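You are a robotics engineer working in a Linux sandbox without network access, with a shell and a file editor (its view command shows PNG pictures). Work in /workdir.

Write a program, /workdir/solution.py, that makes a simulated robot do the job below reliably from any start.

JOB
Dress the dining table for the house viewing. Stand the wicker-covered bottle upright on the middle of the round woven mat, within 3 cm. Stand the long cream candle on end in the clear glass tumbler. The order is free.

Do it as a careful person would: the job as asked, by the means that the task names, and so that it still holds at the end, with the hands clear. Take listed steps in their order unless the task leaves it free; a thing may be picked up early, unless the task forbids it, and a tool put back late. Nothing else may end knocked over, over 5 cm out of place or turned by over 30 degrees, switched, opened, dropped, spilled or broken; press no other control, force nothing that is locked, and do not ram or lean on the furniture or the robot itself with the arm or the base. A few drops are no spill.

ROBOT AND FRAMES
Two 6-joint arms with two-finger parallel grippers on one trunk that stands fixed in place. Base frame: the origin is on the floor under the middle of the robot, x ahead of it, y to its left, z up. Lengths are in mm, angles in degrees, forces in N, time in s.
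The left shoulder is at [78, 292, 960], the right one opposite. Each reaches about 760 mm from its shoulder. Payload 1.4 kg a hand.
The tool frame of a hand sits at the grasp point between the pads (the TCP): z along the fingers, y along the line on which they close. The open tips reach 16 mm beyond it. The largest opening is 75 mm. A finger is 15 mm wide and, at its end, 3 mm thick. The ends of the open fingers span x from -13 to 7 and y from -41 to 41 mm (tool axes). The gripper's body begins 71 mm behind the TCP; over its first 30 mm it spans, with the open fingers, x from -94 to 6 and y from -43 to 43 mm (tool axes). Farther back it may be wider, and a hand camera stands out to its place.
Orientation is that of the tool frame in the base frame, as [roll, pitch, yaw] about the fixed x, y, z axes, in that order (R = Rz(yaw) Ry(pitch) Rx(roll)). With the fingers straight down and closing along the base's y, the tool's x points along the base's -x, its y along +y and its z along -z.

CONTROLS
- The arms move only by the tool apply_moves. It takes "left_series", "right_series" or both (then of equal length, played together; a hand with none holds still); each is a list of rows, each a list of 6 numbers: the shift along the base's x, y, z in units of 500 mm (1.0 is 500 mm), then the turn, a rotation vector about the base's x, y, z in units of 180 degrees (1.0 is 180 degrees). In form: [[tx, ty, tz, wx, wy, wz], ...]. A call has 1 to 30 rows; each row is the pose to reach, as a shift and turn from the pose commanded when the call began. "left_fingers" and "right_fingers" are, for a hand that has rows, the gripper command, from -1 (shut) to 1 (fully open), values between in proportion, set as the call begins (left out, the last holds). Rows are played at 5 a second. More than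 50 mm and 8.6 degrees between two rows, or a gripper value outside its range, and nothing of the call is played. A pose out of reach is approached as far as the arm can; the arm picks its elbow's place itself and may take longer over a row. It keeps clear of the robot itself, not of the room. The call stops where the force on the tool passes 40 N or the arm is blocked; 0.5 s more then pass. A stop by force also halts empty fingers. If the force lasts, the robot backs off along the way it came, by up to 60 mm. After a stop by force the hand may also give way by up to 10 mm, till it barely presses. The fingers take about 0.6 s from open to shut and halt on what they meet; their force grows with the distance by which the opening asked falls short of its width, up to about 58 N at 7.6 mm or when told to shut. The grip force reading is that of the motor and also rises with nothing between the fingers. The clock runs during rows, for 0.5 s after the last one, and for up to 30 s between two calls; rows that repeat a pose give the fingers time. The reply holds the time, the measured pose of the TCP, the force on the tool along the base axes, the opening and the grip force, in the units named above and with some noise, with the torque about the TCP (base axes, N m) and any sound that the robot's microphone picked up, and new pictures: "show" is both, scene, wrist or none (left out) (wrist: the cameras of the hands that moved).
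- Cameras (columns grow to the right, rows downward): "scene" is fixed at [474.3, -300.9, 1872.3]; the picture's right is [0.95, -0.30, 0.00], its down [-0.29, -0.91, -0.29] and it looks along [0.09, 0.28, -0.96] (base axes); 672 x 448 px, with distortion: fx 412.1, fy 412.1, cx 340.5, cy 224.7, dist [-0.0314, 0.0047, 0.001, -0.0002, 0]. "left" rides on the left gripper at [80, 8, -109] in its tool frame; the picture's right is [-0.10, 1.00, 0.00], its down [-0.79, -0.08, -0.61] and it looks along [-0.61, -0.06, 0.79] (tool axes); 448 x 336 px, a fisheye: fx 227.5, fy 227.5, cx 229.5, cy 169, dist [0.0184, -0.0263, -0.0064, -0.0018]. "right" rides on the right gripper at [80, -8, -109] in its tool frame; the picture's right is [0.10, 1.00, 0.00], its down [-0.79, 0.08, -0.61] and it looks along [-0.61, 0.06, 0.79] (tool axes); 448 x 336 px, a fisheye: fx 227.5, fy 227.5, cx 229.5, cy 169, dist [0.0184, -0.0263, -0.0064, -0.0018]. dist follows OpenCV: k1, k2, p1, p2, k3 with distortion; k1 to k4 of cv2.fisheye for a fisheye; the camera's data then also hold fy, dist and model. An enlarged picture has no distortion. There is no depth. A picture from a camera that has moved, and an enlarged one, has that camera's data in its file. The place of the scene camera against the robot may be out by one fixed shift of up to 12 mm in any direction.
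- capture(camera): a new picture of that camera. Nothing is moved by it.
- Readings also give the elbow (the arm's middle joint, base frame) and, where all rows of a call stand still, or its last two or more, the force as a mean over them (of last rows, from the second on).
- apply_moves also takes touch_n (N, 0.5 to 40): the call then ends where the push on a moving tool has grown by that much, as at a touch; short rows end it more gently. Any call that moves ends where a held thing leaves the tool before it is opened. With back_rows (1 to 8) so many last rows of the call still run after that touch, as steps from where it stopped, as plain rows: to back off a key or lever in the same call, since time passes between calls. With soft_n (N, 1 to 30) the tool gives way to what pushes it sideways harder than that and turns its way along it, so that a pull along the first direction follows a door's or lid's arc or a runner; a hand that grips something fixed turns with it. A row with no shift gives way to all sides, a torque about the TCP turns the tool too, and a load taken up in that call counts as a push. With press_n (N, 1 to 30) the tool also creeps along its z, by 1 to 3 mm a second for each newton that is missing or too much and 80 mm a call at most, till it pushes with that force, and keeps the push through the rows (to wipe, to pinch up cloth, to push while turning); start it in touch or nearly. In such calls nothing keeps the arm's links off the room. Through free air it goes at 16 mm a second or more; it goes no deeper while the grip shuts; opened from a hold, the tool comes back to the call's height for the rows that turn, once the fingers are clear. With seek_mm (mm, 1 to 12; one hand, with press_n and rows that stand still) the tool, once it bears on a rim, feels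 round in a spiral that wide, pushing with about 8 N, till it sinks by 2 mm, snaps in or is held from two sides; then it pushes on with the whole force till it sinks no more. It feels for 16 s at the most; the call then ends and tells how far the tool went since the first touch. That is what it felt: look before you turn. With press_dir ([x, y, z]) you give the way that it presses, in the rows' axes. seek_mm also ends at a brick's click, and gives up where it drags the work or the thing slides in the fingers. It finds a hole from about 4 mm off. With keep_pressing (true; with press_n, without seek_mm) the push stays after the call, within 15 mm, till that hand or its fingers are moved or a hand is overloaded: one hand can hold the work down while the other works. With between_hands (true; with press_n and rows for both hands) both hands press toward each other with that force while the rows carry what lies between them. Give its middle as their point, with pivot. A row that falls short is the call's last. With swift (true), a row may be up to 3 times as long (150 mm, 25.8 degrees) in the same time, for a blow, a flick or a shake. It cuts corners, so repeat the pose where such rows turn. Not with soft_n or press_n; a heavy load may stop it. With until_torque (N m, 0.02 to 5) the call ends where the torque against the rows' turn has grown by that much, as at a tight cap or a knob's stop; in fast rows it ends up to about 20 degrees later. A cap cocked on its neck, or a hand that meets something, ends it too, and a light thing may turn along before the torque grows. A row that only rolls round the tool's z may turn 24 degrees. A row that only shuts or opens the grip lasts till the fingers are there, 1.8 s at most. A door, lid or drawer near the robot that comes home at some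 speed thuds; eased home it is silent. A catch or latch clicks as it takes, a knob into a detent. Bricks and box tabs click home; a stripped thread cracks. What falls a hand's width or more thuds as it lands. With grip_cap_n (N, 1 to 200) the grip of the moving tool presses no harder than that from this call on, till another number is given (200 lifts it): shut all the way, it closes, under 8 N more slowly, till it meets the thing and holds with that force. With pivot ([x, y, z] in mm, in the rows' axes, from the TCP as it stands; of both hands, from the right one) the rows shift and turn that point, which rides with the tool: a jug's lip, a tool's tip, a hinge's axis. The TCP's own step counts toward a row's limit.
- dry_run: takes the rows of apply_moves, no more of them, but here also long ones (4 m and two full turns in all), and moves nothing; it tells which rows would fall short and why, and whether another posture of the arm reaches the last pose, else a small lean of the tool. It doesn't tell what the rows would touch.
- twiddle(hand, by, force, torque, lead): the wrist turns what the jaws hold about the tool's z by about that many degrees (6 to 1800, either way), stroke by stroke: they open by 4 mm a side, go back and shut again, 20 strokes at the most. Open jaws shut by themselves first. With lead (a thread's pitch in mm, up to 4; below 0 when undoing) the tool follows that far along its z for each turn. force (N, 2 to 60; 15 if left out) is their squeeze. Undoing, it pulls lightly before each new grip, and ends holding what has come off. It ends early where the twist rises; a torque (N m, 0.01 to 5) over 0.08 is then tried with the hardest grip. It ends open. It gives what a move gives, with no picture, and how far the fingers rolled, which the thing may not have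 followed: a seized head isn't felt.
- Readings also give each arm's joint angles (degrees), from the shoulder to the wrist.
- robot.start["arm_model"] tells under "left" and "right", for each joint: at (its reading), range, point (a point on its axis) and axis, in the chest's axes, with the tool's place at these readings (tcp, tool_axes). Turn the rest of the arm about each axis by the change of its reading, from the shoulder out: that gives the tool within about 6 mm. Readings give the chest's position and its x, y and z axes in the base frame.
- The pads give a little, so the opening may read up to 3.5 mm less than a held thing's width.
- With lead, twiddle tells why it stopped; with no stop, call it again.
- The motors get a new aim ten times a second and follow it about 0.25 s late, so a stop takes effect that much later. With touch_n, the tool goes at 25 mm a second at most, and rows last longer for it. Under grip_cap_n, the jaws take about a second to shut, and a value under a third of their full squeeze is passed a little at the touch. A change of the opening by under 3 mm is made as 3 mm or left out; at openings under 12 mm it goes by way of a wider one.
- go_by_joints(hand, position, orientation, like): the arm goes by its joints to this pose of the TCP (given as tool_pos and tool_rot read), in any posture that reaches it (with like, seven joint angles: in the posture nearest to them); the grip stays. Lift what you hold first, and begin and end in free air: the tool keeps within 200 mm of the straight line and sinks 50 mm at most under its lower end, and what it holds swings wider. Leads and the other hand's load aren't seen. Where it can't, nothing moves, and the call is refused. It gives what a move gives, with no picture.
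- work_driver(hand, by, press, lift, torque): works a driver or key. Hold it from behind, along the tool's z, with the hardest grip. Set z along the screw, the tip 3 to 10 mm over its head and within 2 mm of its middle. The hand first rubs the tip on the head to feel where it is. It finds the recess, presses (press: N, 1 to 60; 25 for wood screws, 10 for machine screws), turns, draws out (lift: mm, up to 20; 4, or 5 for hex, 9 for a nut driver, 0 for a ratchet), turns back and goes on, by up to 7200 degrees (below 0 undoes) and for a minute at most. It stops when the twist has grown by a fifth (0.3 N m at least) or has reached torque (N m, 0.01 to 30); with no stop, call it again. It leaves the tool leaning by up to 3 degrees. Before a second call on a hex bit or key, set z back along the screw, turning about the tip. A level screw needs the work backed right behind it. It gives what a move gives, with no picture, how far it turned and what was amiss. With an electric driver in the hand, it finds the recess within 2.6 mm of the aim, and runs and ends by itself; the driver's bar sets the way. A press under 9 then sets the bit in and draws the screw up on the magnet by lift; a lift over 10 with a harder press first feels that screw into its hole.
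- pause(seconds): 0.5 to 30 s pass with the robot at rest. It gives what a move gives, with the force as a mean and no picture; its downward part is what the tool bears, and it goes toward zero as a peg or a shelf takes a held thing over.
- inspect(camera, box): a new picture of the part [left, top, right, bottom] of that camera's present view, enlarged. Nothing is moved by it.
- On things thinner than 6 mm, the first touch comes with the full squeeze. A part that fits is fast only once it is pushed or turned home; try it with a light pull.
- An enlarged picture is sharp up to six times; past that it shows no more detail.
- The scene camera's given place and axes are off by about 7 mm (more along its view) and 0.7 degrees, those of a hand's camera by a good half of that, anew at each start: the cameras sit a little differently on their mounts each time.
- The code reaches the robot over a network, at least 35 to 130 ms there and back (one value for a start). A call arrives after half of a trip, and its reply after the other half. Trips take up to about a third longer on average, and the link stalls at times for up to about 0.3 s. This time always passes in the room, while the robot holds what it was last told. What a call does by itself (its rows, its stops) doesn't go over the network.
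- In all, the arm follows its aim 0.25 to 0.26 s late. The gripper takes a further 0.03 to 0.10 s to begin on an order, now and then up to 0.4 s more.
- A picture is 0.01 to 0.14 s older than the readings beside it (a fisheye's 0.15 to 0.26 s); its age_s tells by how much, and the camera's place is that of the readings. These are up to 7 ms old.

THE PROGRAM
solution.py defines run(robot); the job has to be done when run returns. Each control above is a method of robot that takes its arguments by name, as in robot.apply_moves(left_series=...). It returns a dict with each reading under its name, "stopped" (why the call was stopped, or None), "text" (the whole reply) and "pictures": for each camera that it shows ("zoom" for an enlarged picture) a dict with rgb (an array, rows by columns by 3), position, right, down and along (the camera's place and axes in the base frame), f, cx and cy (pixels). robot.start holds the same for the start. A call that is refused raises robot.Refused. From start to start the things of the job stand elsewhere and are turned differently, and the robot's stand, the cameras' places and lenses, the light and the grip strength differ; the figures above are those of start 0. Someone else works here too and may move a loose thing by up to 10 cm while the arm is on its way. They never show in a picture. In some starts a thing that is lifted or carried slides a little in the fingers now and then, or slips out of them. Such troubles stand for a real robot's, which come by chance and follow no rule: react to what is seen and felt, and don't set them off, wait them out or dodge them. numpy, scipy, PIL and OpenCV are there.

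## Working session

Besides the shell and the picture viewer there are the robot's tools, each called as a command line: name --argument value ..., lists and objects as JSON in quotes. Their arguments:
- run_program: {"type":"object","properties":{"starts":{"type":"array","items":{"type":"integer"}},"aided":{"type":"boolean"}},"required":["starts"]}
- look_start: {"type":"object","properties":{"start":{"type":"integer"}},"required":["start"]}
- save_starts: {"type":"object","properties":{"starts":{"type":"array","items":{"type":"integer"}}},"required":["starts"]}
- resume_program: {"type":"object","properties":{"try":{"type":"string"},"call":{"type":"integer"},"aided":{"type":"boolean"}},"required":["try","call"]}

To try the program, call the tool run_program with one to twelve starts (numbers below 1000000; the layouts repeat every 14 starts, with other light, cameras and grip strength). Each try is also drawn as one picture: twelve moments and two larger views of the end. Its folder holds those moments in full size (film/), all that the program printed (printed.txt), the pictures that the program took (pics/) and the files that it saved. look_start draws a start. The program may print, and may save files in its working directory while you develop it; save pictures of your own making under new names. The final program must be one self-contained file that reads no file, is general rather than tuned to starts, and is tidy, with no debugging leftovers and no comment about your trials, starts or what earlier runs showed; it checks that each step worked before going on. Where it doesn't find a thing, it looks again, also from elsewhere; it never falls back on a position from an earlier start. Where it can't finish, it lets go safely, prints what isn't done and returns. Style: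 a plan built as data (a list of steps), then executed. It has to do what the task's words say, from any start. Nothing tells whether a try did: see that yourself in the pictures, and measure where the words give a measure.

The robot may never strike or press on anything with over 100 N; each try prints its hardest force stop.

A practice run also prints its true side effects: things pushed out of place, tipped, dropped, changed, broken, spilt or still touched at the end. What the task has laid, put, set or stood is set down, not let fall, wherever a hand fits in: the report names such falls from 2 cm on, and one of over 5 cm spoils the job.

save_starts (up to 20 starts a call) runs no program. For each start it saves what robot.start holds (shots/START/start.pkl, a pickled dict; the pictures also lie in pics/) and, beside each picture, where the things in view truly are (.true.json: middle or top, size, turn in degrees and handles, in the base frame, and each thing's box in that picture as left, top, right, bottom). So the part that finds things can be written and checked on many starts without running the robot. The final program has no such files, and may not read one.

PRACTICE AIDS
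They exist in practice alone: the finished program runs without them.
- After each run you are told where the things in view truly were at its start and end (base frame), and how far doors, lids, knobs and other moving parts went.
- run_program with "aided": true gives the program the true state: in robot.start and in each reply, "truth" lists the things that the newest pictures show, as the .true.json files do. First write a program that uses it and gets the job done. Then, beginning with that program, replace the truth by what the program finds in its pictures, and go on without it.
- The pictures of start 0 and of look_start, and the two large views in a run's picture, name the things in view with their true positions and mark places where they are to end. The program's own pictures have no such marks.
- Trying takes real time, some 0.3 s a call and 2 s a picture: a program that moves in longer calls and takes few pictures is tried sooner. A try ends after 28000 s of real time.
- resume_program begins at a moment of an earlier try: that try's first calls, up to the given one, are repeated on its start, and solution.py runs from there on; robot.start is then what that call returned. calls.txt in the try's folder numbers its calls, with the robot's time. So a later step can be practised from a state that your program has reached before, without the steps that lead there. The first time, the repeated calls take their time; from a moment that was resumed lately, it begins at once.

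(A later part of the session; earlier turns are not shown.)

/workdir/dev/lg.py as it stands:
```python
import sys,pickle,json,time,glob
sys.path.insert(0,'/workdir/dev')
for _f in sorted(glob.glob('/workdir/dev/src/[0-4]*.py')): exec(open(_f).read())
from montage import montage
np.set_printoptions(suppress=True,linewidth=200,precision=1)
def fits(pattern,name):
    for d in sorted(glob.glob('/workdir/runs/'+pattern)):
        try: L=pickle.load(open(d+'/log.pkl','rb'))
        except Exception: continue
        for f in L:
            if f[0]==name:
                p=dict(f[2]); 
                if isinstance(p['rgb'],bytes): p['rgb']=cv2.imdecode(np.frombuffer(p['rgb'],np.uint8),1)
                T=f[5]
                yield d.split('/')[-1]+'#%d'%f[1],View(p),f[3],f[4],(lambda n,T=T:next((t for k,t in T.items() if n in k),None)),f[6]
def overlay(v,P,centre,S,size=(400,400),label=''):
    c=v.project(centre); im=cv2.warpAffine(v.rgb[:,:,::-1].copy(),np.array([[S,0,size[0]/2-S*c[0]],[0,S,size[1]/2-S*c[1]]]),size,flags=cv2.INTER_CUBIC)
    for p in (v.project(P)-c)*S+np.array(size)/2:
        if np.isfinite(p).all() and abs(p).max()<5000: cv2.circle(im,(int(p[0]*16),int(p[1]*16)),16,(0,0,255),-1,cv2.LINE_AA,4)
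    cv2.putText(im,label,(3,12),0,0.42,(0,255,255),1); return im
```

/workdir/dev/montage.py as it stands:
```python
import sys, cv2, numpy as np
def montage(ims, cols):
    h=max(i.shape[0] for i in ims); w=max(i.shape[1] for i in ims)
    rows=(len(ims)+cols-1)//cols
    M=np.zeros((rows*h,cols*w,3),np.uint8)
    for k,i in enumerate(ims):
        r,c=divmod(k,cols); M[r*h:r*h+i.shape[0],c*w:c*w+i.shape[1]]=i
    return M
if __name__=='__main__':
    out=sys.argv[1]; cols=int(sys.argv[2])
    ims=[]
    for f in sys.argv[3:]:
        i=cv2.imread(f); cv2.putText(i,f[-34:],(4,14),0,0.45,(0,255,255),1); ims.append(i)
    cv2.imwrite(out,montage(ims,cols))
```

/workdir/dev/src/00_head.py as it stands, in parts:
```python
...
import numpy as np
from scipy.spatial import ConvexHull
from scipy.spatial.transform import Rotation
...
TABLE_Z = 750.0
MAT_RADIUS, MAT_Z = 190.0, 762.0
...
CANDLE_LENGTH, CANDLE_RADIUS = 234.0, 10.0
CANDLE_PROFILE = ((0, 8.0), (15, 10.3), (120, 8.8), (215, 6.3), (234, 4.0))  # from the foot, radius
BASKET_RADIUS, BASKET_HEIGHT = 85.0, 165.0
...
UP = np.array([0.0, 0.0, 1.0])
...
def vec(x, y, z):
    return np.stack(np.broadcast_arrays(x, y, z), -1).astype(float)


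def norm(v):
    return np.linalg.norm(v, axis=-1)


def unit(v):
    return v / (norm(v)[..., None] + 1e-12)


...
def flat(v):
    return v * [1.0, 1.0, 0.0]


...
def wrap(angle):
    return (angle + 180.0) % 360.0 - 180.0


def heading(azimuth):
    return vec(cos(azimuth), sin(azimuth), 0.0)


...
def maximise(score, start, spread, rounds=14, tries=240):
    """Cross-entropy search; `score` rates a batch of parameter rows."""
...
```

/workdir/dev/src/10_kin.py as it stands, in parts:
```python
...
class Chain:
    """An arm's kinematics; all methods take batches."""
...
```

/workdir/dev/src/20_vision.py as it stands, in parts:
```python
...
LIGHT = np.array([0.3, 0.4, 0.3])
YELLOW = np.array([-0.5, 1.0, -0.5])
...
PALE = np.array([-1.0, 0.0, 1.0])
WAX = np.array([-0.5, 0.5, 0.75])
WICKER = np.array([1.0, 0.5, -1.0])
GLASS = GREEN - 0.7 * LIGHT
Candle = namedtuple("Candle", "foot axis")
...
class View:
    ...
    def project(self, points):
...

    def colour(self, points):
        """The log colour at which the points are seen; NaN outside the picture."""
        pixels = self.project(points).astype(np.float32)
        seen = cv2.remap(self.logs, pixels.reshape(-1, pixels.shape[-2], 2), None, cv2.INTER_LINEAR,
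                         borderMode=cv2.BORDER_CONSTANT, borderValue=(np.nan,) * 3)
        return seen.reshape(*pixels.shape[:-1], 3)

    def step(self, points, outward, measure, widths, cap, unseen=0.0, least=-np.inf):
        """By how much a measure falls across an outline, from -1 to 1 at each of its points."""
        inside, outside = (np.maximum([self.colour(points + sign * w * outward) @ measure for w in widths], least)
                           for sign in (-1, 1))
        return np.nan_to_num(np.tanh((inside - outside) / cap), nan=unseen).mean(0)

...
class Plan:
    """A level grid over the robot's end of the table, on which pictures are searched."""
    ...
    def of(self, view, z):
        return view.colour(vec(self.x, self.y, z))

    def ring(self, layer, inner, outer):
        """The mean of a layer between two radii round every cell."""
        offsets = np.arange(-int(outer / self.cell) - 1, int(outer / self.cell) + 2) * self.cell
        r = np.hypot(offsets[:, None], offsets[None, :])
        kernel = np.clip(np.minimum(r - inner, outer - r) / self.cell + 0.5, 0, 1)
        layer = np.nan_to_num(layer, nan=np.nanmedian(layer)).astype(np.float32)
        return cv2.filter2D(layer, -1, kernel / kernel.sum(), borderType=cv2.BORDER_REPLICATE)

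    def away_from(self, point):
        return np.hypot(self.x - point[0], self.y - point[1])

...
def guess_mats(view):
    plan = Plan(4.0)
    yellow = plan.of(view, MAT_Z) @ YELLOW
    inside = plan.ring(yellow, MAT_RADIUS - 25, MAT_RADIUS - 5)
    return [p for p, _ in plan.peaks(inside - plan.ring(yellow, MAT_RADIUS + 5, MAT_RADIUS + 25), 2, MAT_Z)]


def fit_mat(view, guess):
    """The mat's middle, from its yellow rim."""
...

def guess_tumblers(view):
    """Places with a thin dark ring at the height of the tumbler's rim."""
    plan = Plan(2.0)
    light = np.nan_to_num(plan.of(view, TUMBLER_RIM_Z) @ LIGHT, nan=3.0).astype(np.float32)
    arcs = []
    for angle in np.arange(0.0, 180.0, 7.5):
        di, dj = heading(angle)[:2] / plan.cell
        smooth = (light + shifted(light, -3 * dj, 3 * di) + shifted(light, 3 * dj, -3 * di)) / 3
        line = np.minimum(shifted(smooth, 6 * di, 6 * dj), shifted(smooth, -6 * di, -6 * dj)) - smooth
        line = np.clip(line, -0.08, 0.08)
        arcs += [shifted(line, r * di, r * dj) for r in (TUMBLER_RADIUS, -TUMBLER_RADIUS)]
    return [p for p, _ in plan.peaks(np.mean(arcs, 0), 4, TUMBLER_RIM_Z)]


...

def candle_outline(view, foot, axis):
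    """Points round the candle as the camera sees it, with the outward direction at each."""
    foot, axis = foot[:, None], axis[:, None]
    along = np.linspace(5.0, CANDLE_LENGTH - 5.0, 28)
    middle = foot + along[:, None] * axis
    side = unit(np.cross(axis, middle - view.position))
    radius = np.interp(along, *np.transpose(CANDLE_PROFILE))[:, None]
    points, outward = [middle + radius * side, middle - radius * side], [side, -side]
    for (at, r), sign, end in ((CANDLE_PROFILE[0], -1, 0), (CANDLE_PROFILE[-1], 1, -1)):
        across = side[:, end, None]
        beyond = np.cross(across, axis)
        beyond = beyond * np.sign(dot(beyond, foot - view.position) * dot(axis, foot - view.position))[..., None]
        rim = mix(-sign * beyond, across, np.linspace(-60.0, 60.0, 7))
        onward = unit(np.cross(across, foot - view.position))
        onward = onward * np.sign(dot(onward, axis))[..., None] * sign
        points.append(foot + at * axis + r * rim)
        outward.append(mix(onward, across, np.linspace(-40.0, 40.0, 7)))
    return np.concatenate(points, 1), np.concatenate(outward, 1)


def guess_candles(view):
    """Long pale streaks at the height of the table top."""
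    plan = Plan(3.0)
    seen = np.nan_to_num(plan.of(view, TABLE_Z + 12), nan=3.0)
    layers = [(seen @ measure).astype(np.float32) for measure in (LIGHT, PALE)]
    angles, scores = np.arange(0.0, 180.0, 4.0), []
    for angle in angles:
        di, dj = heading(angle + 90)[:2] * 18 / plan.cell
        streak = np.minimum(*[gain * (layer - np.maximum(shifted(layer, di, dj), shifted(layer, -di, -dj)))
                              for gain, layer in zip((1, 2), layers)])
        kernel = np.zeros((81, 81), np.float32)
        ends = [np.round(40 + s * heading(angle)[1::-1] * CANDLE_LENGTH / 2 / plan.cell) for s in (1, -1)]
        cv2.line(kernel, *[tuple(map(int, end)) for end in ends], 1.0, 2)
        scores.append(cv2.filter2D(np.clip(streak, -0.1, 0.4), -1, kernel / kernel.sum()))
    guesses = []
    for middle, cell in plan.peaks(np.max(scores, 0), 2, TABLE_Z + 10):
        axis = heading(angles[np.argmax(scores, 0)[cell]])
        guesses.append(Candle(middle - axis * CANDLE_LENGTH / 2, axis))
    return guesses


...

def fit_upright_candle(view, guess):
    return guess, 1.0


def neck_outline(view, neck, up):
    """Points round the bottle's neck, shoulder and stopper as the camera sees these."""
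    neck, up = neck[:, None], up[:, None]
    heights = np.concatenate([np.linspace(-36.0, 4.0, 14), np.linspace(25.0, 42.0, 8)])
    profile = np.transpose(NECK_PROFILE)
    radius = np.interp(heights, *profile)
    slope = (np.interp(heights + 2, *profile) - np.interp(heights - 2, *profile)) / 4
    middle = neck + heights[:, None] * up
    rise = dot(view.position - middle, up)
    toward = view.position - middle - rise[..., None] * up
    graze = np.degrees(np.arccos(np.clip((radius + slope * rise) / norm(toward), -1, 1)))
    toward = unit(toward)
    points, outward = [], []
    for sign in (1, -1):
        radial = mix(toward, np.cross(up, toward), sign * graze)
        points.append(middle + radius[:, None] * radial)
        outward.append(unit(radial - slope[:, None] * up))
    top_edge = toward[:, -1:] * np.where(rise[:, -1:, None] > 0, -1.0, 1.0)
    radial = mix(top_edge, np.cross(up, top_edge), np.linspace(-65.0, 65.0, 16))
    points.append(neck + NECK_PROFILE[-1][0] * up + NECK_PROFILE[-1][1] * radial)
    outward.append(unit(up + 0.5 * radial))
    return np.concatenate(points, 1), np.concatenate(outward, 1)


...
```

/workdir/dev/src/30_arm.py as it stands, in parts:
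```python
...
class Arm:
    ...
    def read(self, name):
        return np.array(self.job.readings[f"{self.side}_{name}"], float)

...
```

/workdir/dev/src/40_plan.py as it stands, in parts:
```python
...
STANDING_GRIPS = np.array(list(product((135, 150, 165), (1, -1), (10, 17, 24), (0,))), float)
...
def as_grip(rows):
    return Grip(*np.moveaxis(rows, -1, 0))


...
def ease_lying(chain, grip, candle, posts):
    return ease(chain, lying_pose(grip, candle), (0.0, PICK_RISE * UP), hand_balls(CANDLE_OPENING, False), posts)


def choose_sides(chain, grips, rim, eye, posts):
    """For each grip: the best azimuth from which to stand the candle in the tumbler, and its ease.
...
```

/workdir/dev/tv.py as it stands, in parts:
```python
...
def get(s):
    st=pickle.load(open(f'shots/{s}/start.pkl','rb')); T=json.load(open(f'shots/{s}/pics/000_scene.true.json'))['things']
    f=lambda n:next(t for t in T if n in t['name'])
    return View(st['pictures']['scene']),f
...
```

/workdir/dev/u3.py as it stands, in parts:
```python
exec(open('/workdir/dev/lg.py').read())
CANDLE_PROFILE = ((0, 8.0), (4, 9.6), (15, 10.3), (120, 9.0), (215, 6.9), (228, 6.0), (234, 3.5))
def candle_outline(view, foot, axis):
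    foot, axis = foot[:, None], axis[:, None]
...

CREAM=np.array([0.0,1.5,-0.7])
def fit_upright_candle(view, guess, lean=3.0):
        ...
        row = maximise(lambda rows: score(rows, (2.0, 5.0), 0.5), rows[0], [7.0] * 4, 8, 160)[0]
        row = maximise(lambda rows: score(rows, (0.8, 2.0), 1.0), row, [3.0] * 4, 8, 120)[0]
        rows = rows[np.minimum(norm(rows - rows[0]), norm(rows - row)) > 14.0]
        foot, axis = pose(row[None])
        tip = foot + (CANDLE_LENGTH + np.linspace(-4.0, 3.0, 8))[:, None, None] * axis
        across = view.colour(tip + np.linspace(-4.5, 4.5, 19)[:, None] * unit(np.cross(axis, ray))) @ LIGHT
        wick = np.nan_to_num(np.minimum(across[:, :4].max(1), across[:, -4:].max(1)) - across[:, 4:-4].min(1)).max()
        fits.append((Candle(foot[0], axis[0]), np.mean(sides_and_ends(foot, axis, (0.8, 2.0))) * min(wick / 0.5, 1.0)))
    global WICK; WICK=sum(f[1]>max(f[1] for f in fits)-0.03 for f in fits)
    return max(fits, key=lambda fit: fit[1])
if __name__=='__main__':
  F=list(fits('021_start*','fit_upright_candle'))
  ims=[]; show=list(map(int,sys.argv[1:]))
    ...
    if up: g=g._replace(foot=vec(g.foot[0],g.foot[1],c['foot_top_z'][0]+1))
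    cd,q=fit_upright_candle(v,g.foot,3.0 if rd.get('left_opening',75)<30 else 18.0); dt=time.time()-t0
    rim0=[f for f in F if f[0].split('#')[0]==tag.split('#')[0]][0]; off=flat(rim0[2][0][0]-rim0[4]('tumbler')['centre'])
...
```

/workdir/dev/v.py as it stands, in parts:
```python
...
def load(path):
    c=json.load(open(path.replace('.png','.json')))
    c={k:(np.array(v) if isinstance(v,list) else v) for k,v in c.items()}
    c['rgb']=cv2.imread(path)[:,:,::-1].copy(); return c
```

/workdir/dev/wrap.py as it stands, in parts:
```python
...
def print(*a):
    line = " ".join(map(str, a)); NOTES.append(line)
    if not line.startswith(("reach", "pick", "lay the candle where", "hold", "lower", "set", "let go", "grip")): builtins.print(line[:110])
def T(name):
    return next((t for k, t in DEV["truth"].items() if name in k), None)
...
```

View /workdir/dev/m1.png

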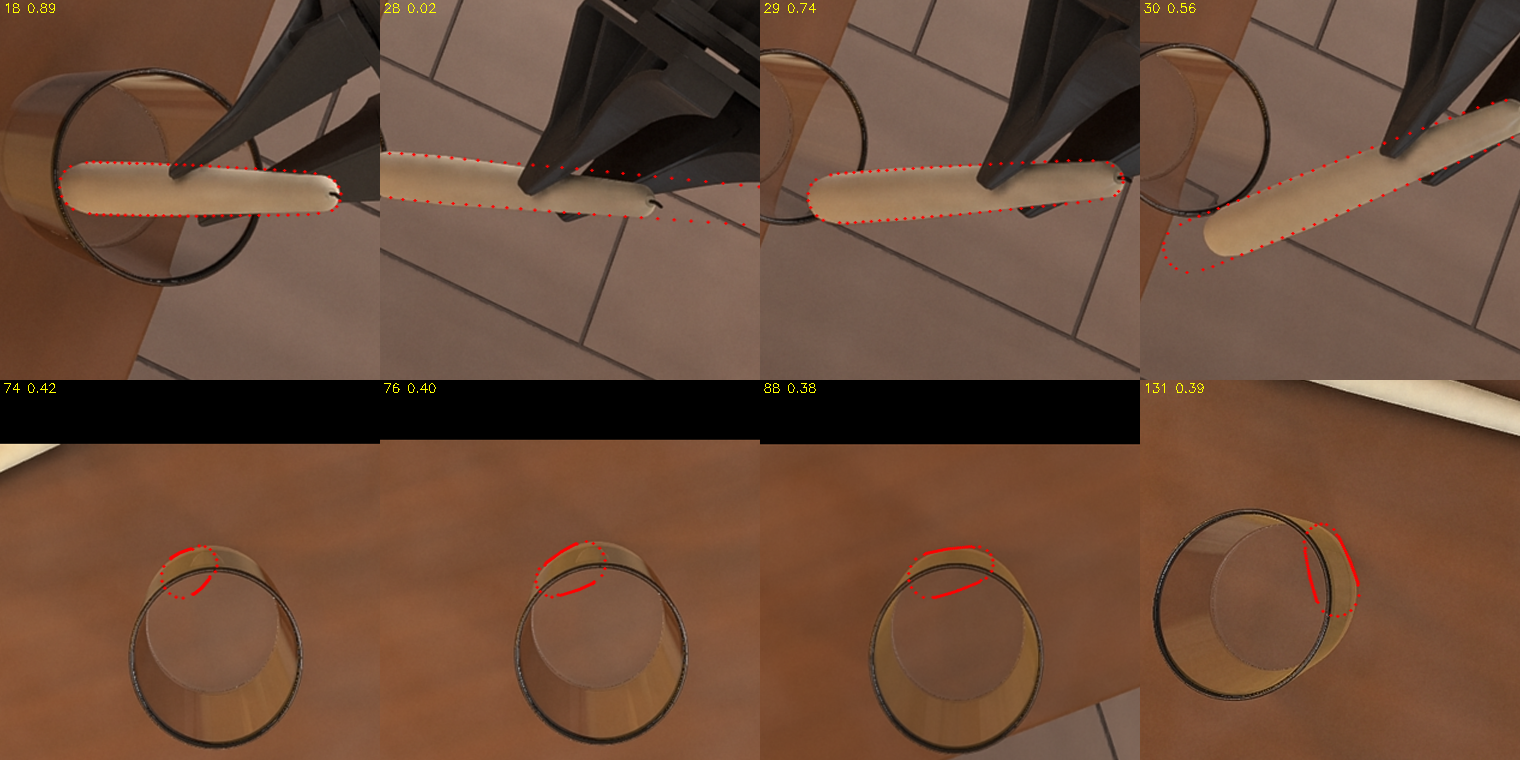

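```bash
cd /workdir; sed -i "s/3.0 if rd.get('left_opening',75)<30 else 18.0/4.0 if up else 18.0/" dev/u3.py; python dev/u3.py > /tmp/o.txt; grep UP /tmp/o.txt | sed 's/021_start//' | awk '{ if ($NF<4 || $5<0.7) print }' | cut -c1-130; python - <<'EOF'
s=open('/workdir/dev/src/20_vision.py').read(); u=open('/workdir/dev/u3.py').read()
new=u[u.index('def fit_upright_candle'):u.index('    global WICK')]+"    return max(fits, key=lambda fit: fit[1])\n"
a=s.index('def fit_upright_candle'); b=s.index('def neck_outline')
s=s[:a]+new+"\n\n"+s[b:]
a=s.index('def candle_outline'); b=s.index('def guess_candles')
open('/workdir/dev/old_outline.py','w').write(s[a:b])
out=u[u.index('def candle_outline'):u.index('CREAM=np')].rstrip()
out=out.replace('''axis):
    foot, axis''','''axis):
    """Points round the candle as the camera sees it, with the outward direction at each; the last 14 are on its ends."""
    foot, axis''')
s=s[:a]+out+"\n\n\n"+s[b:]
s=s.replace("WICKER = np","CREAM = np.array([0.0, 1.5, -0.7])\nWICKER = np",1)
open('/workdir/dev/src/20_vision.py','w').write(s)
h=open('/workdir/dev/src/00_head.py').read()
h=h.replace("CANDLE_PROFILE = ((0, 8.0), (15, 10.3), (120, 8.8), (215, 6.3), (234, 4.0))  # from the foot, radius","CANDLE_PROFILE = ((0, 8.0), (4, 9.6), (15, 10.3), (120, 9.0), (215, 6.9), (228, 6.0), (234, 3.5))  # along, radius")
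open('/workdir/dev/src/00_head.py','w').write(h)
EOF
cat dev/tv.py | head -60
```

```text
26 12#266 UP q 0.83 tilt [-21.   -4.5] err [-4.9  3.9] -172.0 107 [759.0, 991.0] 1.0s wick 1.00
28 12#313 UP q -0.05 tilt [-3.8 -0.4] err [2.1 1.8] -172.0 95 [900.0, 1143.0] 1.0s wick 10.00
30 12#321 UP q 0.01 tilt [ -9.3 -10.7] err [ 19.9 -14.4] -172.0 107 [912.0, 1149.0] 1.0s wick 9.00
31 12#351 UP q 0.01 tilt [ 3.  -1.2] err [222.5 198.4] -8.0 71 [946.0, 1182.0] 1.0s wick 10.00
32 12#369 UP q 0.01 tilt [ 3.1 -4.5] err [222.3 176.7] -9.0 71 [948.0, 1183.0] 1.0s wick 10.00
35 2#78 UP q 0.68 tilt [ 1.2 -0. ] err [3.5 2.7] -135.0 90 [909.0, 1150.0] 0.8s wick 10.00
42 2#203 UP q 0.69 tilt [1.9 0.8] err [3.3 3.6] -110.0 90 [907.0, 1149.0] 0.7s wick 10.00
44 2#257 UP q 0.81 tilt [-4.6 -2.5] err [-0.1  5.6] -167.0 98 [761.0, 1004.0] 1.1s wick 3.00
45 2#271 UP q 0.79 tilt [-15.8  -1.9] err [0.7 4.3] -170.0 107 [760.0, 998.0] 1.1s wick 3.00
120 7#81 UP q 0.67 tilt [2.4 0.3] err [-2.1  3.3] -30.0 89 [880.0, 1122.0] 0.6s wick 6.00
import sys,pickle,json,time
sys.path.insert(0,'/workdir/dev')
exec(open('dev/src/00_head.py').read()); exec(open('dev/src/20_vision.py').read())
np.set_printoptions(suppress=True,linewidth=200,precision=1)
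def get(s):
    st=pickle.load(open(f'shots/{s}/start.pkl','rb')); T=json.load(open(f'shots/{s}/pics/000_scene.true.json'))['things']
    f=lambda n:next(t for t in T if n in t['name'])
    return View(st['pictures']['scene']),f
if __name__=='__main__':
  for s in range(int(sys.argv[1]),int(sys.argv[2])):
    v,f=get(s); t0=time.time()
    m=[fit_mat(v,g) for g in guess_mats(v)]; tu=[fit_tumbler(v,g) for g in guess_tumblers(v)]; b=guess_bottles(v); c=[fit_lying_candle(v,g) for g in guess_candles(v)]
    e=lambda p,n:(p-f(n)['centre'])[:2].round()
    print(s,'mat',e(m[0][0],'seagrass'),'%.2f %.2f'%(m[0][1],m[1][1]),'| tum',e(tu[0][0],'tumbler'),' '.join('%.2f'%x[1] for x in tu),'| bot',e(b[0],'stopper'),'| can',e(c[0][0].foot+120*c[0][0].axis,'candle'),round(wrap(azimuth_of(c[0][0].axis)-f('candle')['yaw'])),'%.2f %.2f'%(c[0][1],c[1][1]),'%.1fs'%(time.time()-t0))
```

```bash
cd /workdir; python - <<'EOF'
s=open('/workdir/dev/src/20_vision.py').read()
a=s.index('def fit_upright_candle'); b=s.index('def neck_outline')
new='''def fit_upright_candle(view, guess, lean=4.0):
    """A candle on end whose foot's height is known; its dark wick proves the fit."""
    ray, backdrop = unit(guess - view.position), np.median(view.logs @ CREAM) - 0.1
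    size = int(view.focal[0] * 4.0 / norm(guess + CANDLE_LENGTH * UP - view.position)) | 1
    disc = cv2.getStructuringElement(cv2.MORPH_ELLIPSE, (size + 2, size + 2))
    specks = cv2.dilate(cv2.morphologyEx(view.logs, cv2.MORPH_BLACKHAT, disc), disc, iterations=2)

    def pose(rows):
        foot = guess + vec(rows[:, 0], rows[:, 1], 0.0)
        return foot, unit(guess + vec(rows[:, 2], rows[:, 3], CANDLE_LENGTH) - foot)

    def marks(foot, axis, widths):
        edges = view.step(*candle_outline(view, foot, axis), CREAM, widths, 0.2, least=backdrop)
        wick = np.nan_to_num(view.colour(foot + CANDLE_LENGTH * axis, specks) @ LIGHT)
        return np.maximum(edges[:, :-14], 0.0).mean(-1), edges[:, -14:].mean(-1), np.minimum(wick / 0.45, 1.0)

    def score(rows, widths, care):
        foot, axis = pose(rows)
        sides, ends, wick = marks(foot, axis, widths)
        return ((1.0 + 5.0 * norm(np.cross(axis, ray))) * (sides - 0.3) + care * ends + 0.3 * wick
                - 0.02 * np.square(np.degrees(norm(flat(axis))) / lean))

    rows = np.random.default_rng(0).normal(size=(6000, 4)) * [18.0, 18.0, 4.0 * lean, 4.0 * lean]
    rows[:, 2:] += rows[:, :2]
    rows, fits = rows[np.argsort(-score(rows, (6.0,), 0.2))], []
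    for _ in range(10):
        row = maximise(lambda rows: score(rows, (2.0, 5.0), 0.5), rows[0], [7.0] * 4, 8, 160)[0]
        row = maximise(lambda rows: score(rows, (0.8, 2.0), 1.0), row, [3.0] * 4, 8, 120)[0]
        rows = rows[np.minimum(norm(rows - rows[0]), norm(rows - row)) > 14.0]
        foot, axis = pose(row[None])
        sides, ends, wick = np.ravel(marks(foot, axis, (0.8, 2.0)))
        fits.append((Candle(foot[0], axis[0]), wick * (sides + ends) / 2))
    return max(fits, key=lambda fit: fit[1])


'''
s=s[:a]+new+s[b:]
s=s.replace('''    def colour(self, points):
        """The log colour at which the points are seen; NaN outside the picture."""
        pixels = self.project(points).astype(np.float32)
        seen = cv2.remap(self.logs, pixels.reshape(-1, pixels.shape[-2], 2), None, cv2.INTER_LINEAR,
                         borderMode=cv2.BORDER_CONSTANT, borderValue=(np.nan,) * 3)''','''    def colour(self, points, image=None):
        """The log colour at which the points are seen; NaN outside the picture."""
        pixels = self.project(points).astype(np.float32)
        seen = cv2.remap(self.logs if image is None else image, pixels.reshape(-1, pixels.shape[-2], 2), None,
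                         cv2.INTER_LINEAR, borderMode=cv2.BORDER_CONSTANT, borderValue=(np.nan,) * 3)''')
open('/workdir/dev/src/20_vision.py','w').write(s)
u=open('/workdir/dev/u3.py').read()
u="exec(open('/workdir/dev/lg.py').read())\nWICK=0\n"+u[u.index("if __name__"):]
open('/workdir/dev/u3.py','w').write(u)
EOF
python dev/u3.py > /tmp/o.txt; grep UP /tmp/o.txt | sed 's/021_start//' | awk '{print $1":"$5}' | tr '\n' ' '; echo;  grep -e '--' /tmp/o.txt | awk '{print $5"/"$1}' | sort -n | tail -12 | tr '\n' ' '; grep -E '^(18|28|54|55|89) ' /tmp/o.txt; python dev/tv.py 0 14
```

```text
16:0.74 17:0.75 18:0.89 19:0.85 20:0.85 22:0.75 23:0.77 24:0.89 25:0.87 26:0.84 28:0.65 29:0.74 30:0.79 31:0.34 32:0.35 35:0.68 36:0.71 37:0.80 38:0.82 39:0.82 41:0.71 42:0.69 43:0.76 44:0.81 45:0.84 54:0.89 55:0.88 56:0.93 57:0.97 58:0.97 62:0.75 63:0.78 64:0.80 65:0.81 66:0.85 77:0.89 78:0.90 79:0.94 80:0.94 81:0.91 83:0.90 84:0.89 85:0.93 86:0.95 87:0.94 89:0.76 90:0.78 91:0.81 92:0.84 93:0.87 95:0.76 96:0.79 97:0.81 98:0.81 100:0.78 101:0.80 102:0.83 103:0.84 104:0.84 106:0.78 107:0.81 108:0.83 109:0.85 110:0.84 119:0.70 120:0.66 121:0.73 122:0.91 123:0.92 124:0.92 126:0.82 127:0.81 128:0.86 129:0.89 130:0.93 132:0.81 133:0.81 134:0.84 135:0.93 136:0.92 
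0.43/15 0.43/21 0.43/27 0.43/53 0.43/71 0.43/73 0.44/70 0.44/75 0.44/76 0.45/72 0.45/82 0.48/131 18 021_start12#117 UP q 0.89 tilt [-3.4 -0.1] err [0.2 0.8] -171.0 93 [761.0, 1004.0] 0.8s wick 0.00
28 021_start12#313 UP q 0.65 tilt [-3.8 -0.1] err [2.2 2. ] -172.0 95 [900.0, 1143.0] 0.6s wick 0.00
54 021_start20#31 UP q 0.89 tilt [-1.  -1.9] err [1.6 0.4] -139.0 89 [901.0, 1143.0] 0.6s wick 0.00
55 021_start20#35 UP q 0.88 tilt [ 0.1 -0.7] err [1.8 0.8] -140.0 90 [899.0, 1141.0] 0.6s wick 0.00
89 021_start55#28 UP q 0.76 tilt [3.3 3. ] err [ 4.6 -0.1] 75.0 90 [857.0, 1099.0] 0.6s wick 0.00
0 mat [-14.  22.] 0.62 0.14 | tum [-17.  30.] 0.89 -0.02 0.01 0.00 | bot [-10.  13.] | can [-13.  37.] 0 0.86 0.86 1.6s
1 mat [13. -6.] 0.66 0.66 | tum [ 8. -1.] 0.86 -0.04 0.06 -0.05 | bot [11. -6.] | can [19. -2.] 0 0.82 0.82 1.4s
2 mat [-22.   3.] 0.63 0.00 | tum [-22.  10.] 0.74 0.05 0.01 -0.03 | bot [-13.   2.] | can [-15.  11.] -1 0.78 0.78 1.2s
3 mat [-11. -18.] 0.57 0.21 | tum [-17. -16.] 0.75 -0.01 0.01 0.02 | bot [ -5. -18.] | can [-13. -14.] 0 0.84 0.84 1.5s
4 mat [  1. -14.] 0.64 0.00 | tum [ 8. -0.] 0.77 -0.00 0.03 -0.03 | bot [-15. -20.] | can [13. -1.] -1 0.86 0.86 1.7s
5 mat [13.  2.] 0.61 0.21 | tum [10. 11.] 0.64 0.12 0.09 -0.00 | bot [12.  1.] | can [18. 11.] 0 0.79 0.79 1.6s
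6 mat [ 2. 11.] 0.59 0.18 | tum [ 2. 10.] 0.67 0.08 0.11 -0.05 | bot [ 2. 19.] | can [1. 9.] 1 0.87 0.86 1.4s
7 mat [21. 12.] 0.66 0.65 | tum [26. 10.] 0.91 -0.01 0.12 -0.03 | bot [ 9. 13.] | can [23. 12.] 0 0.86 0.86 1.4s
8 mat [-11.  -2.] 0.60 0.60 | tum [-13.   6.] 0.71 0.05 0.13 0.00 | bot [-7. -4.] | can [-12.   5.] 1 0.74 0.74 1.1s
9 mat [-18.  -6.] 0.59 0.16 | tum [-14.   2.] 0.42 0.06 -0.03 -0.01 | bot [-19.  -6.] | can [-24.   1.] -1 0.77 0.77 1.2s
10 mat [-12.  -7.] 0.64 0.19 | tum [ -8. -10.] 0.90 0.05 0.03 0.10 | bot [-10.   1.] | can [-8. -8.] -1 0.86 0.86 1.7s
11 mat [  2. -14.] 0.59 0.59 | tum [ 1. -6.] 0.62 0.16 -0.08 0.04 | bot [  1. -14.] | can [ 8. -7.] -1 0.71 0.71 1.6s
12 mat [ -1. -16.] 0.66 0.09 | tum [  2. -10.] 0.80 -0.04 -0.05 0.04 | bot [ -2. -16.] | can [ 69. -15.] -1 0.59 0.67 1.7s
13 mat [-13.   8.] 0.64 0.00 | tum [-12.  17.] 0.86 0.00 0.02 -0.00 | bot [-11.   1.] | can [-6. 11.] -1 0.62 0.55 1.6s
```

```bash
cd /workdir; ls shots | sort -n | tr '\n' ' '; cat > dev/b1.py <<'EOF'
exec(open('dev/tv.py').read().split("if __name__")[0]); from montage import montage
ims=[]
for s in map(int,sys.argv[1:]):
    v,t=get(s); plan=Plan(4.0); seen=plan.of(v,TABLE_Z)
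    c=t('candle'); u=heading(c['yaw']); mid=vec(*c['centre'][:2],750)
    pts=mid+np.linspace(-100,100,9)[:,None,None]*u+np.array([-50,-40,40,50])[:,None]*np.cross(UP,u)
    ref=np.nanmedian(v.colour(pts).reshape(-1,3),0)
    d=seen-ref; d=np.nan_to_num(d,nan=-1)
    rgb=np.clip(np.exp(np.nan_to_num(seen))-10,0,255).astype(np.uint8)[:,:,::-1]
    ch=np.stack([128+300*(d@[1,0,-1]),128+600*(d@YELLOW),128+150*(d@LIGHT)],-1)
    im=np.hstack([rgb]+[np.repeat(np.clip(ch[...,k:k+1],0,255).astype(np.uint8),3,2) for k in range(3)])[:, :]
    im=np.ascontiguousarray(im); cv2.putText(im,str(s),(3,12),0,0.5,(0,255,255),1); ims.append(im)
cv2.imwrite('dev/m1.png',montage(ims,1))
EOF
python dev/b1.py 0 1 2 3 4 5 10
```

```text
0 1 2 3 4 5 6 7 8 9 10 11 12 13 14 15 16 17 18 19 20 21 22 23 24 25 26 27 28 29 30 31 32 33 34 35 36 37 38 39 40 41 42 43 44 45 46 47 48 49 50 51 52 53 54 55 56 57 58 59 60 61 62 63 64 65 66 67 68 69 70 71 72 73 74 75 76 77 78 79 80 81 82 83 84 85 86 87 88 89 90 91 92 93 94 95 96 97 98 99 
```

View /workdir/dev/m1.png

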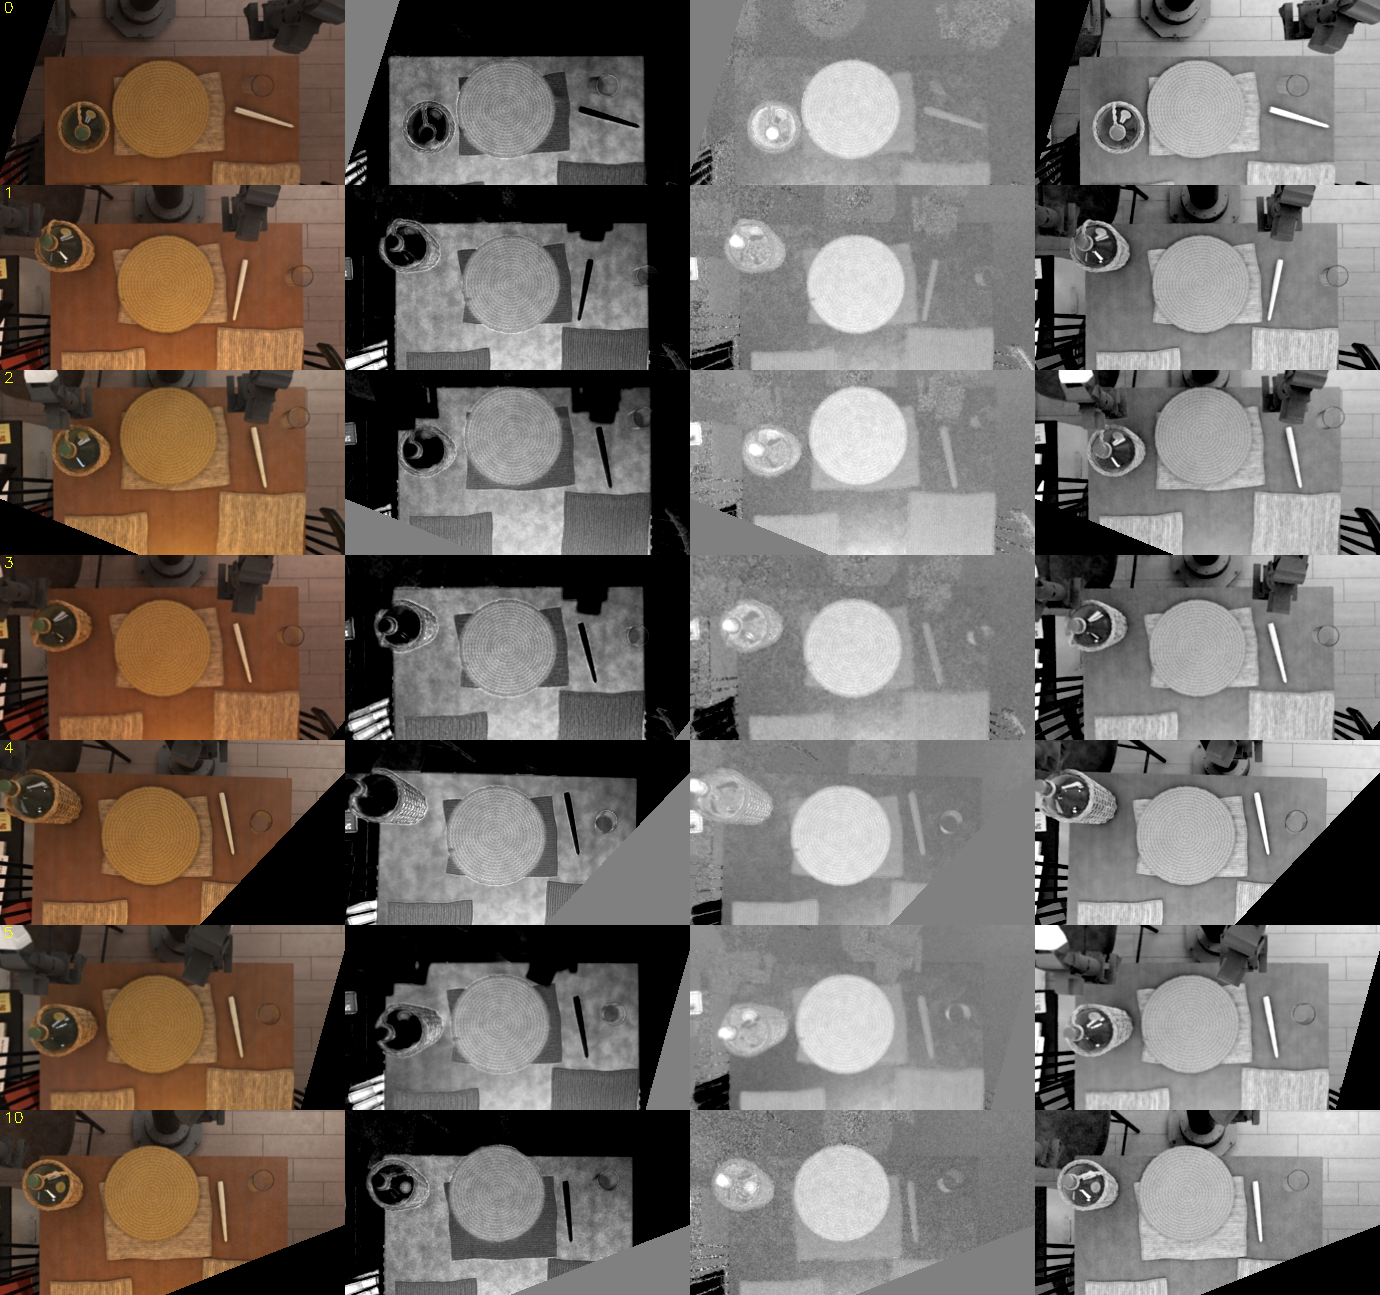

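```bash
cd /workdir; cat > dev/b2.py <<'EOF'
exec(open('dev/tv.py').read().split("if __name__")[0]); from montage import montage
plan=Plan(4.0); M={}; ims=[]; vals=[]
for s in range(100):
    v,t=get(s); c=t('candle'); u=heading(c['yaw']); mid=vec(*c['centre'][:2],750)
    off=flat(fit_mat(v,guess_mats(v)[0])[0]-t('seagrass')['centre'])
    seen=v.colour(vec(plan.x,plan.y,TABLE_Z)+off)
    red=-seen@PALE
    mat=np.array(t('seagrass')['centre'])
    ref=np.nanmedian(red[plan.away_from(mat)<150])
    m=plan.ring(np.nan_to_num(red-ref,nan=-1),-9,8)
    wood=np.nanmedian(red[(plan.away_from(mid)<70)])-ref
    floor=np.nanmedian(red[plan.x[:,0]<250])-ref
    cloth=np.nanmedian(red[(plan.away_from(mat+[140,150,0])<10)])-ref
    vals.append((wood,floor,cloth))
    M.setdefault(s%14,[]).append(m>-0.33)
    if s<28: ims.append(cv2.cvtColor((m>-0.33).astype(np.uint8)*255,cv2.COLOR_GRAY2BGR))
np.set_printoptions(precision=2); print(np.nanpercentile(vals,[0,5,50,95,100],axis=0))
pickle.dump({k:np.sum(m,0)>=2 for k,m in M.items()},open('dev/masks.pkl','wb'))
cv2.imwrite('dev/m1.png',montage(ims,4))
EOF
python dev/b2.py 2>&1 | tail
```

```text
[[-0.64 -0.7  -0.25]
 [-0.29 -0.68 -0.24]
 [-0.16 -0.65 -0.22]
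 [-0.09 -0.57 -0.21]
 [-0.07 -0.54 -0.2 ]]
```

View /workdir/dev/m1.png

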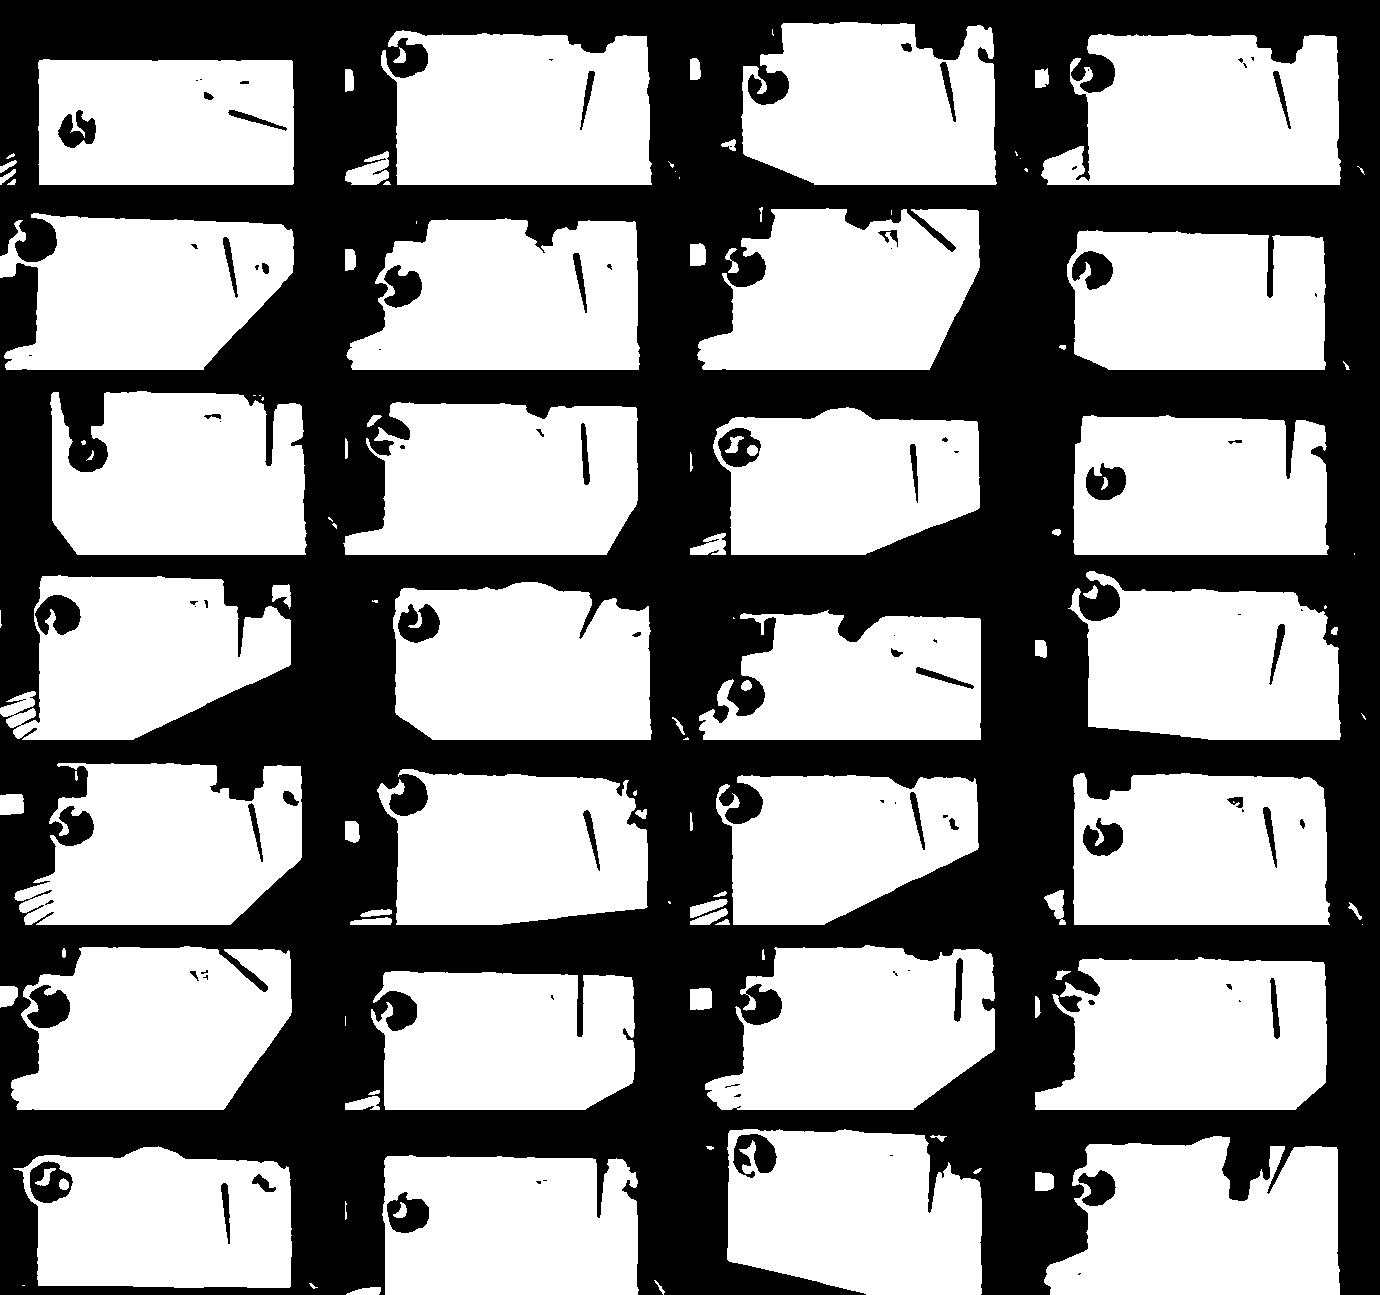

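```bash
cd /workdir; python - <<'EOF'
s=open('dev/src/20_vision.py').read()
s=s.replace('''def guess_tumblers(view):''','''def table_room(view, mat):
    """A function that tells how far inside the table's edge points are; the top is nearly as red as the mat."""
    plan = Plan(4.0)
    pale = plan.of(view, TABLE_Z) @ PALE
    top = plan.ring(np.nan_to_num(pale - np.nanmedian(pale[plan.away_from(mat) < MAT_RADIUS]), nan=1.0), -9, 8) < 0.42
    top = cv2.morphologyEx(top.astype(np.uint8), cv2.MORPH_CLOSE, np.ones((11, 11), np.uint8))
    room = cv2.distanceTransform(np.pad(top, 1), cv2.DIST_L2, 5)[1:-1, 1:-1] * plan.cell
    return RegularGridInterpolator((plan.x[:, 0], plan.y[0]), room.astype(float), bounds_error=False, fill_value=0.0)


def guess_tumblers(view):''')
open('dev/src/20_vision.py','w').write(s)
s=open('dev/src/00_head.py').read()
s=s.replace("from scipy.spatial import ConvexHull","from scipy.interpolate import RegularGridInterpolator")
open('dev/src/00_head.py','w').write(s)
EOF
cat > dev/tf3.py <<'EOF'
exec(open('dev/tv.py').read().split("if __name__")[0]); exec(open('dev/src/10_kin.py').read()); exec(open('dev/src/40_plan.py').read()); from montage import montage
st=pickle.load(open('shots/0/start.pkl','rb')); k,kr=[Chain(st['arm_model'][s],np.array(st['chest position'])) for s in ('left','right')]
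plan=Plan(4.0); MK=pickle.load(open('dev/masks.pkl','rb')); ims=[]
for L in (0,1,2,3,4,5,10,11,12):
    v,t=get(L); c=t('candle'); u=heading(c['yaw']); foot=np.array(c['centre'])-120*u; T=np.array(t('tumbler')['centre'],float); T[2]=842
    M=vec(*t('seagrass')['centre'][:2],762); posts=[(T[0],T[1],41,842)]
    top=cv2.morphologyEx(MK[L].astype(np.uint8),cv2.MORPH_CLOSE,np.ones((25,25),np.uint8)); room=cv2.distanceTransform(np.pad(top,1),cv2.DIST_L2,5)[1:-1,1:-1]*4.0
    R=RegularGridInterpolator((plan.x[:,0],plan.y[0]),room.astype(float),bounds_error=False,fill_value=0.0)
    az,rooms=choose_sides(k,STANDING_GRIPS,T,v.position,posts); G=STANDING_GRIPS[rooms>=min(18,rooms.max())]
    x,y,yaw=np.array(list(product(range(280,660,10),range(0,560,10),range(0,360,10))),float).T
    pts=vec(x,y,0.)[:,None]+np.linspace(-.5,.5,7)[:,None]*234*heading(yaw)[:,None]
    edge=R(pts[...,:2]).min(-1); om=norm(flat(pts-M)).min(-1)-190; ot=norm(flat(pts-T)).min(-1)-38
    ok=(edge>20)&(om>15)&(ot>25); sp=Candle(pts[ok,0]+760*UP,heading(yaw[ok]))
    on=np.max([ease_lying(k,as_grip(r),sp,posts) for r in G],0)
    free=np.min([edge[ok],om[ok],ot[ok]-10],0)
    out=[]
    for need in (6,12,18):
        j=np.argmax(np.where(on>need,free,-99)); out.append('need %d: (%d,%d,%d) on %d edge %d mat %d tum %d'%(need,x[ok][j],y[ok][j],wrap(yaw[ok][j]),on[j],edge[ok][j],om[ok][j],ot[ok][j]))
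    print(L,len(G),' | '.join(out))
EOF
python dev/tf3.py
```

```text
0 12 need 6: (610,430,-180) on 33 edge 78 mat 284 tum 91 | need 12: (610,430,-180) on 33 edge 78 mat 284 tum 91 | need 18: (610,430,-180) on 33 edge 78 mat 284 tum 91
1 9 need 6: (460,370,130) on 19 edge 87 mat 82 tum 95 | need 12: (460,370,130) on 19 edge 87 mat 82 tum 95 | need 18: (460,370,130) on 19 edge 87 mat 82 tum 95
2 9 need 6: (640,290,150) on 25 edge 158 mat 152 tum 167 | need 12: (640,290,150) on 25 edge 158 mat 152 tum 167 | need 18: (640,290,150) on 25 edge 158 mat 152 tum 167
3 12 need 6: (550,330,-170) on 33 edge 134 mat 125 tum 135 | need 12: (550,330,-170) on 33 edge 134 mat 125 tum 135 | need 18: (550,330,-170) on 33 edge 134 mat 125 tum 135
4 12 need 6: (650,300,-150) on 16 edge 145 mat 93 tum 106 | need 12: (650,300,-150) on 16 edge 145 mat 93 tum 106 | need 18: (640,300,-150) on 24 edge 145 mat 93 tum 102
5 12 need 6: (610,260,-170) on 33 edge 174 mat 95 tum 104 | need 12: (610,260,-170) on 33 edge 174 mat 95 tum 104 | need 18: (610,260,-170) on 33 edge 174 mat 95 tum 104
10 12 need 6: (650,330,-140) on 6 edge 106 mat 117 tum 116 | need 12: (640,320,-140) on 16 edge 116 mat 105 tum 118 | need 18: (630,320,-140) on 24 edge 116 mat 104 tum 112
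11 12 need 6: (600,290,-170) on 33 edge 136 mat 135 tum 146 | need 12: (600,290,-170) on 33 edge 136 mat 135 tum 146 | need 18: (600,290,-170) on 33 edge 136 mat 135 tum 146
12 9 need 6: (630,320,-170) on 33 edge 154 mat 152 tum 166 | need 12: (630,320,-170) on 33 edge 154 mat 152 tum 166 | need 18: (630,320,-170) on 33 edge 154 mat 152 tum 166
```

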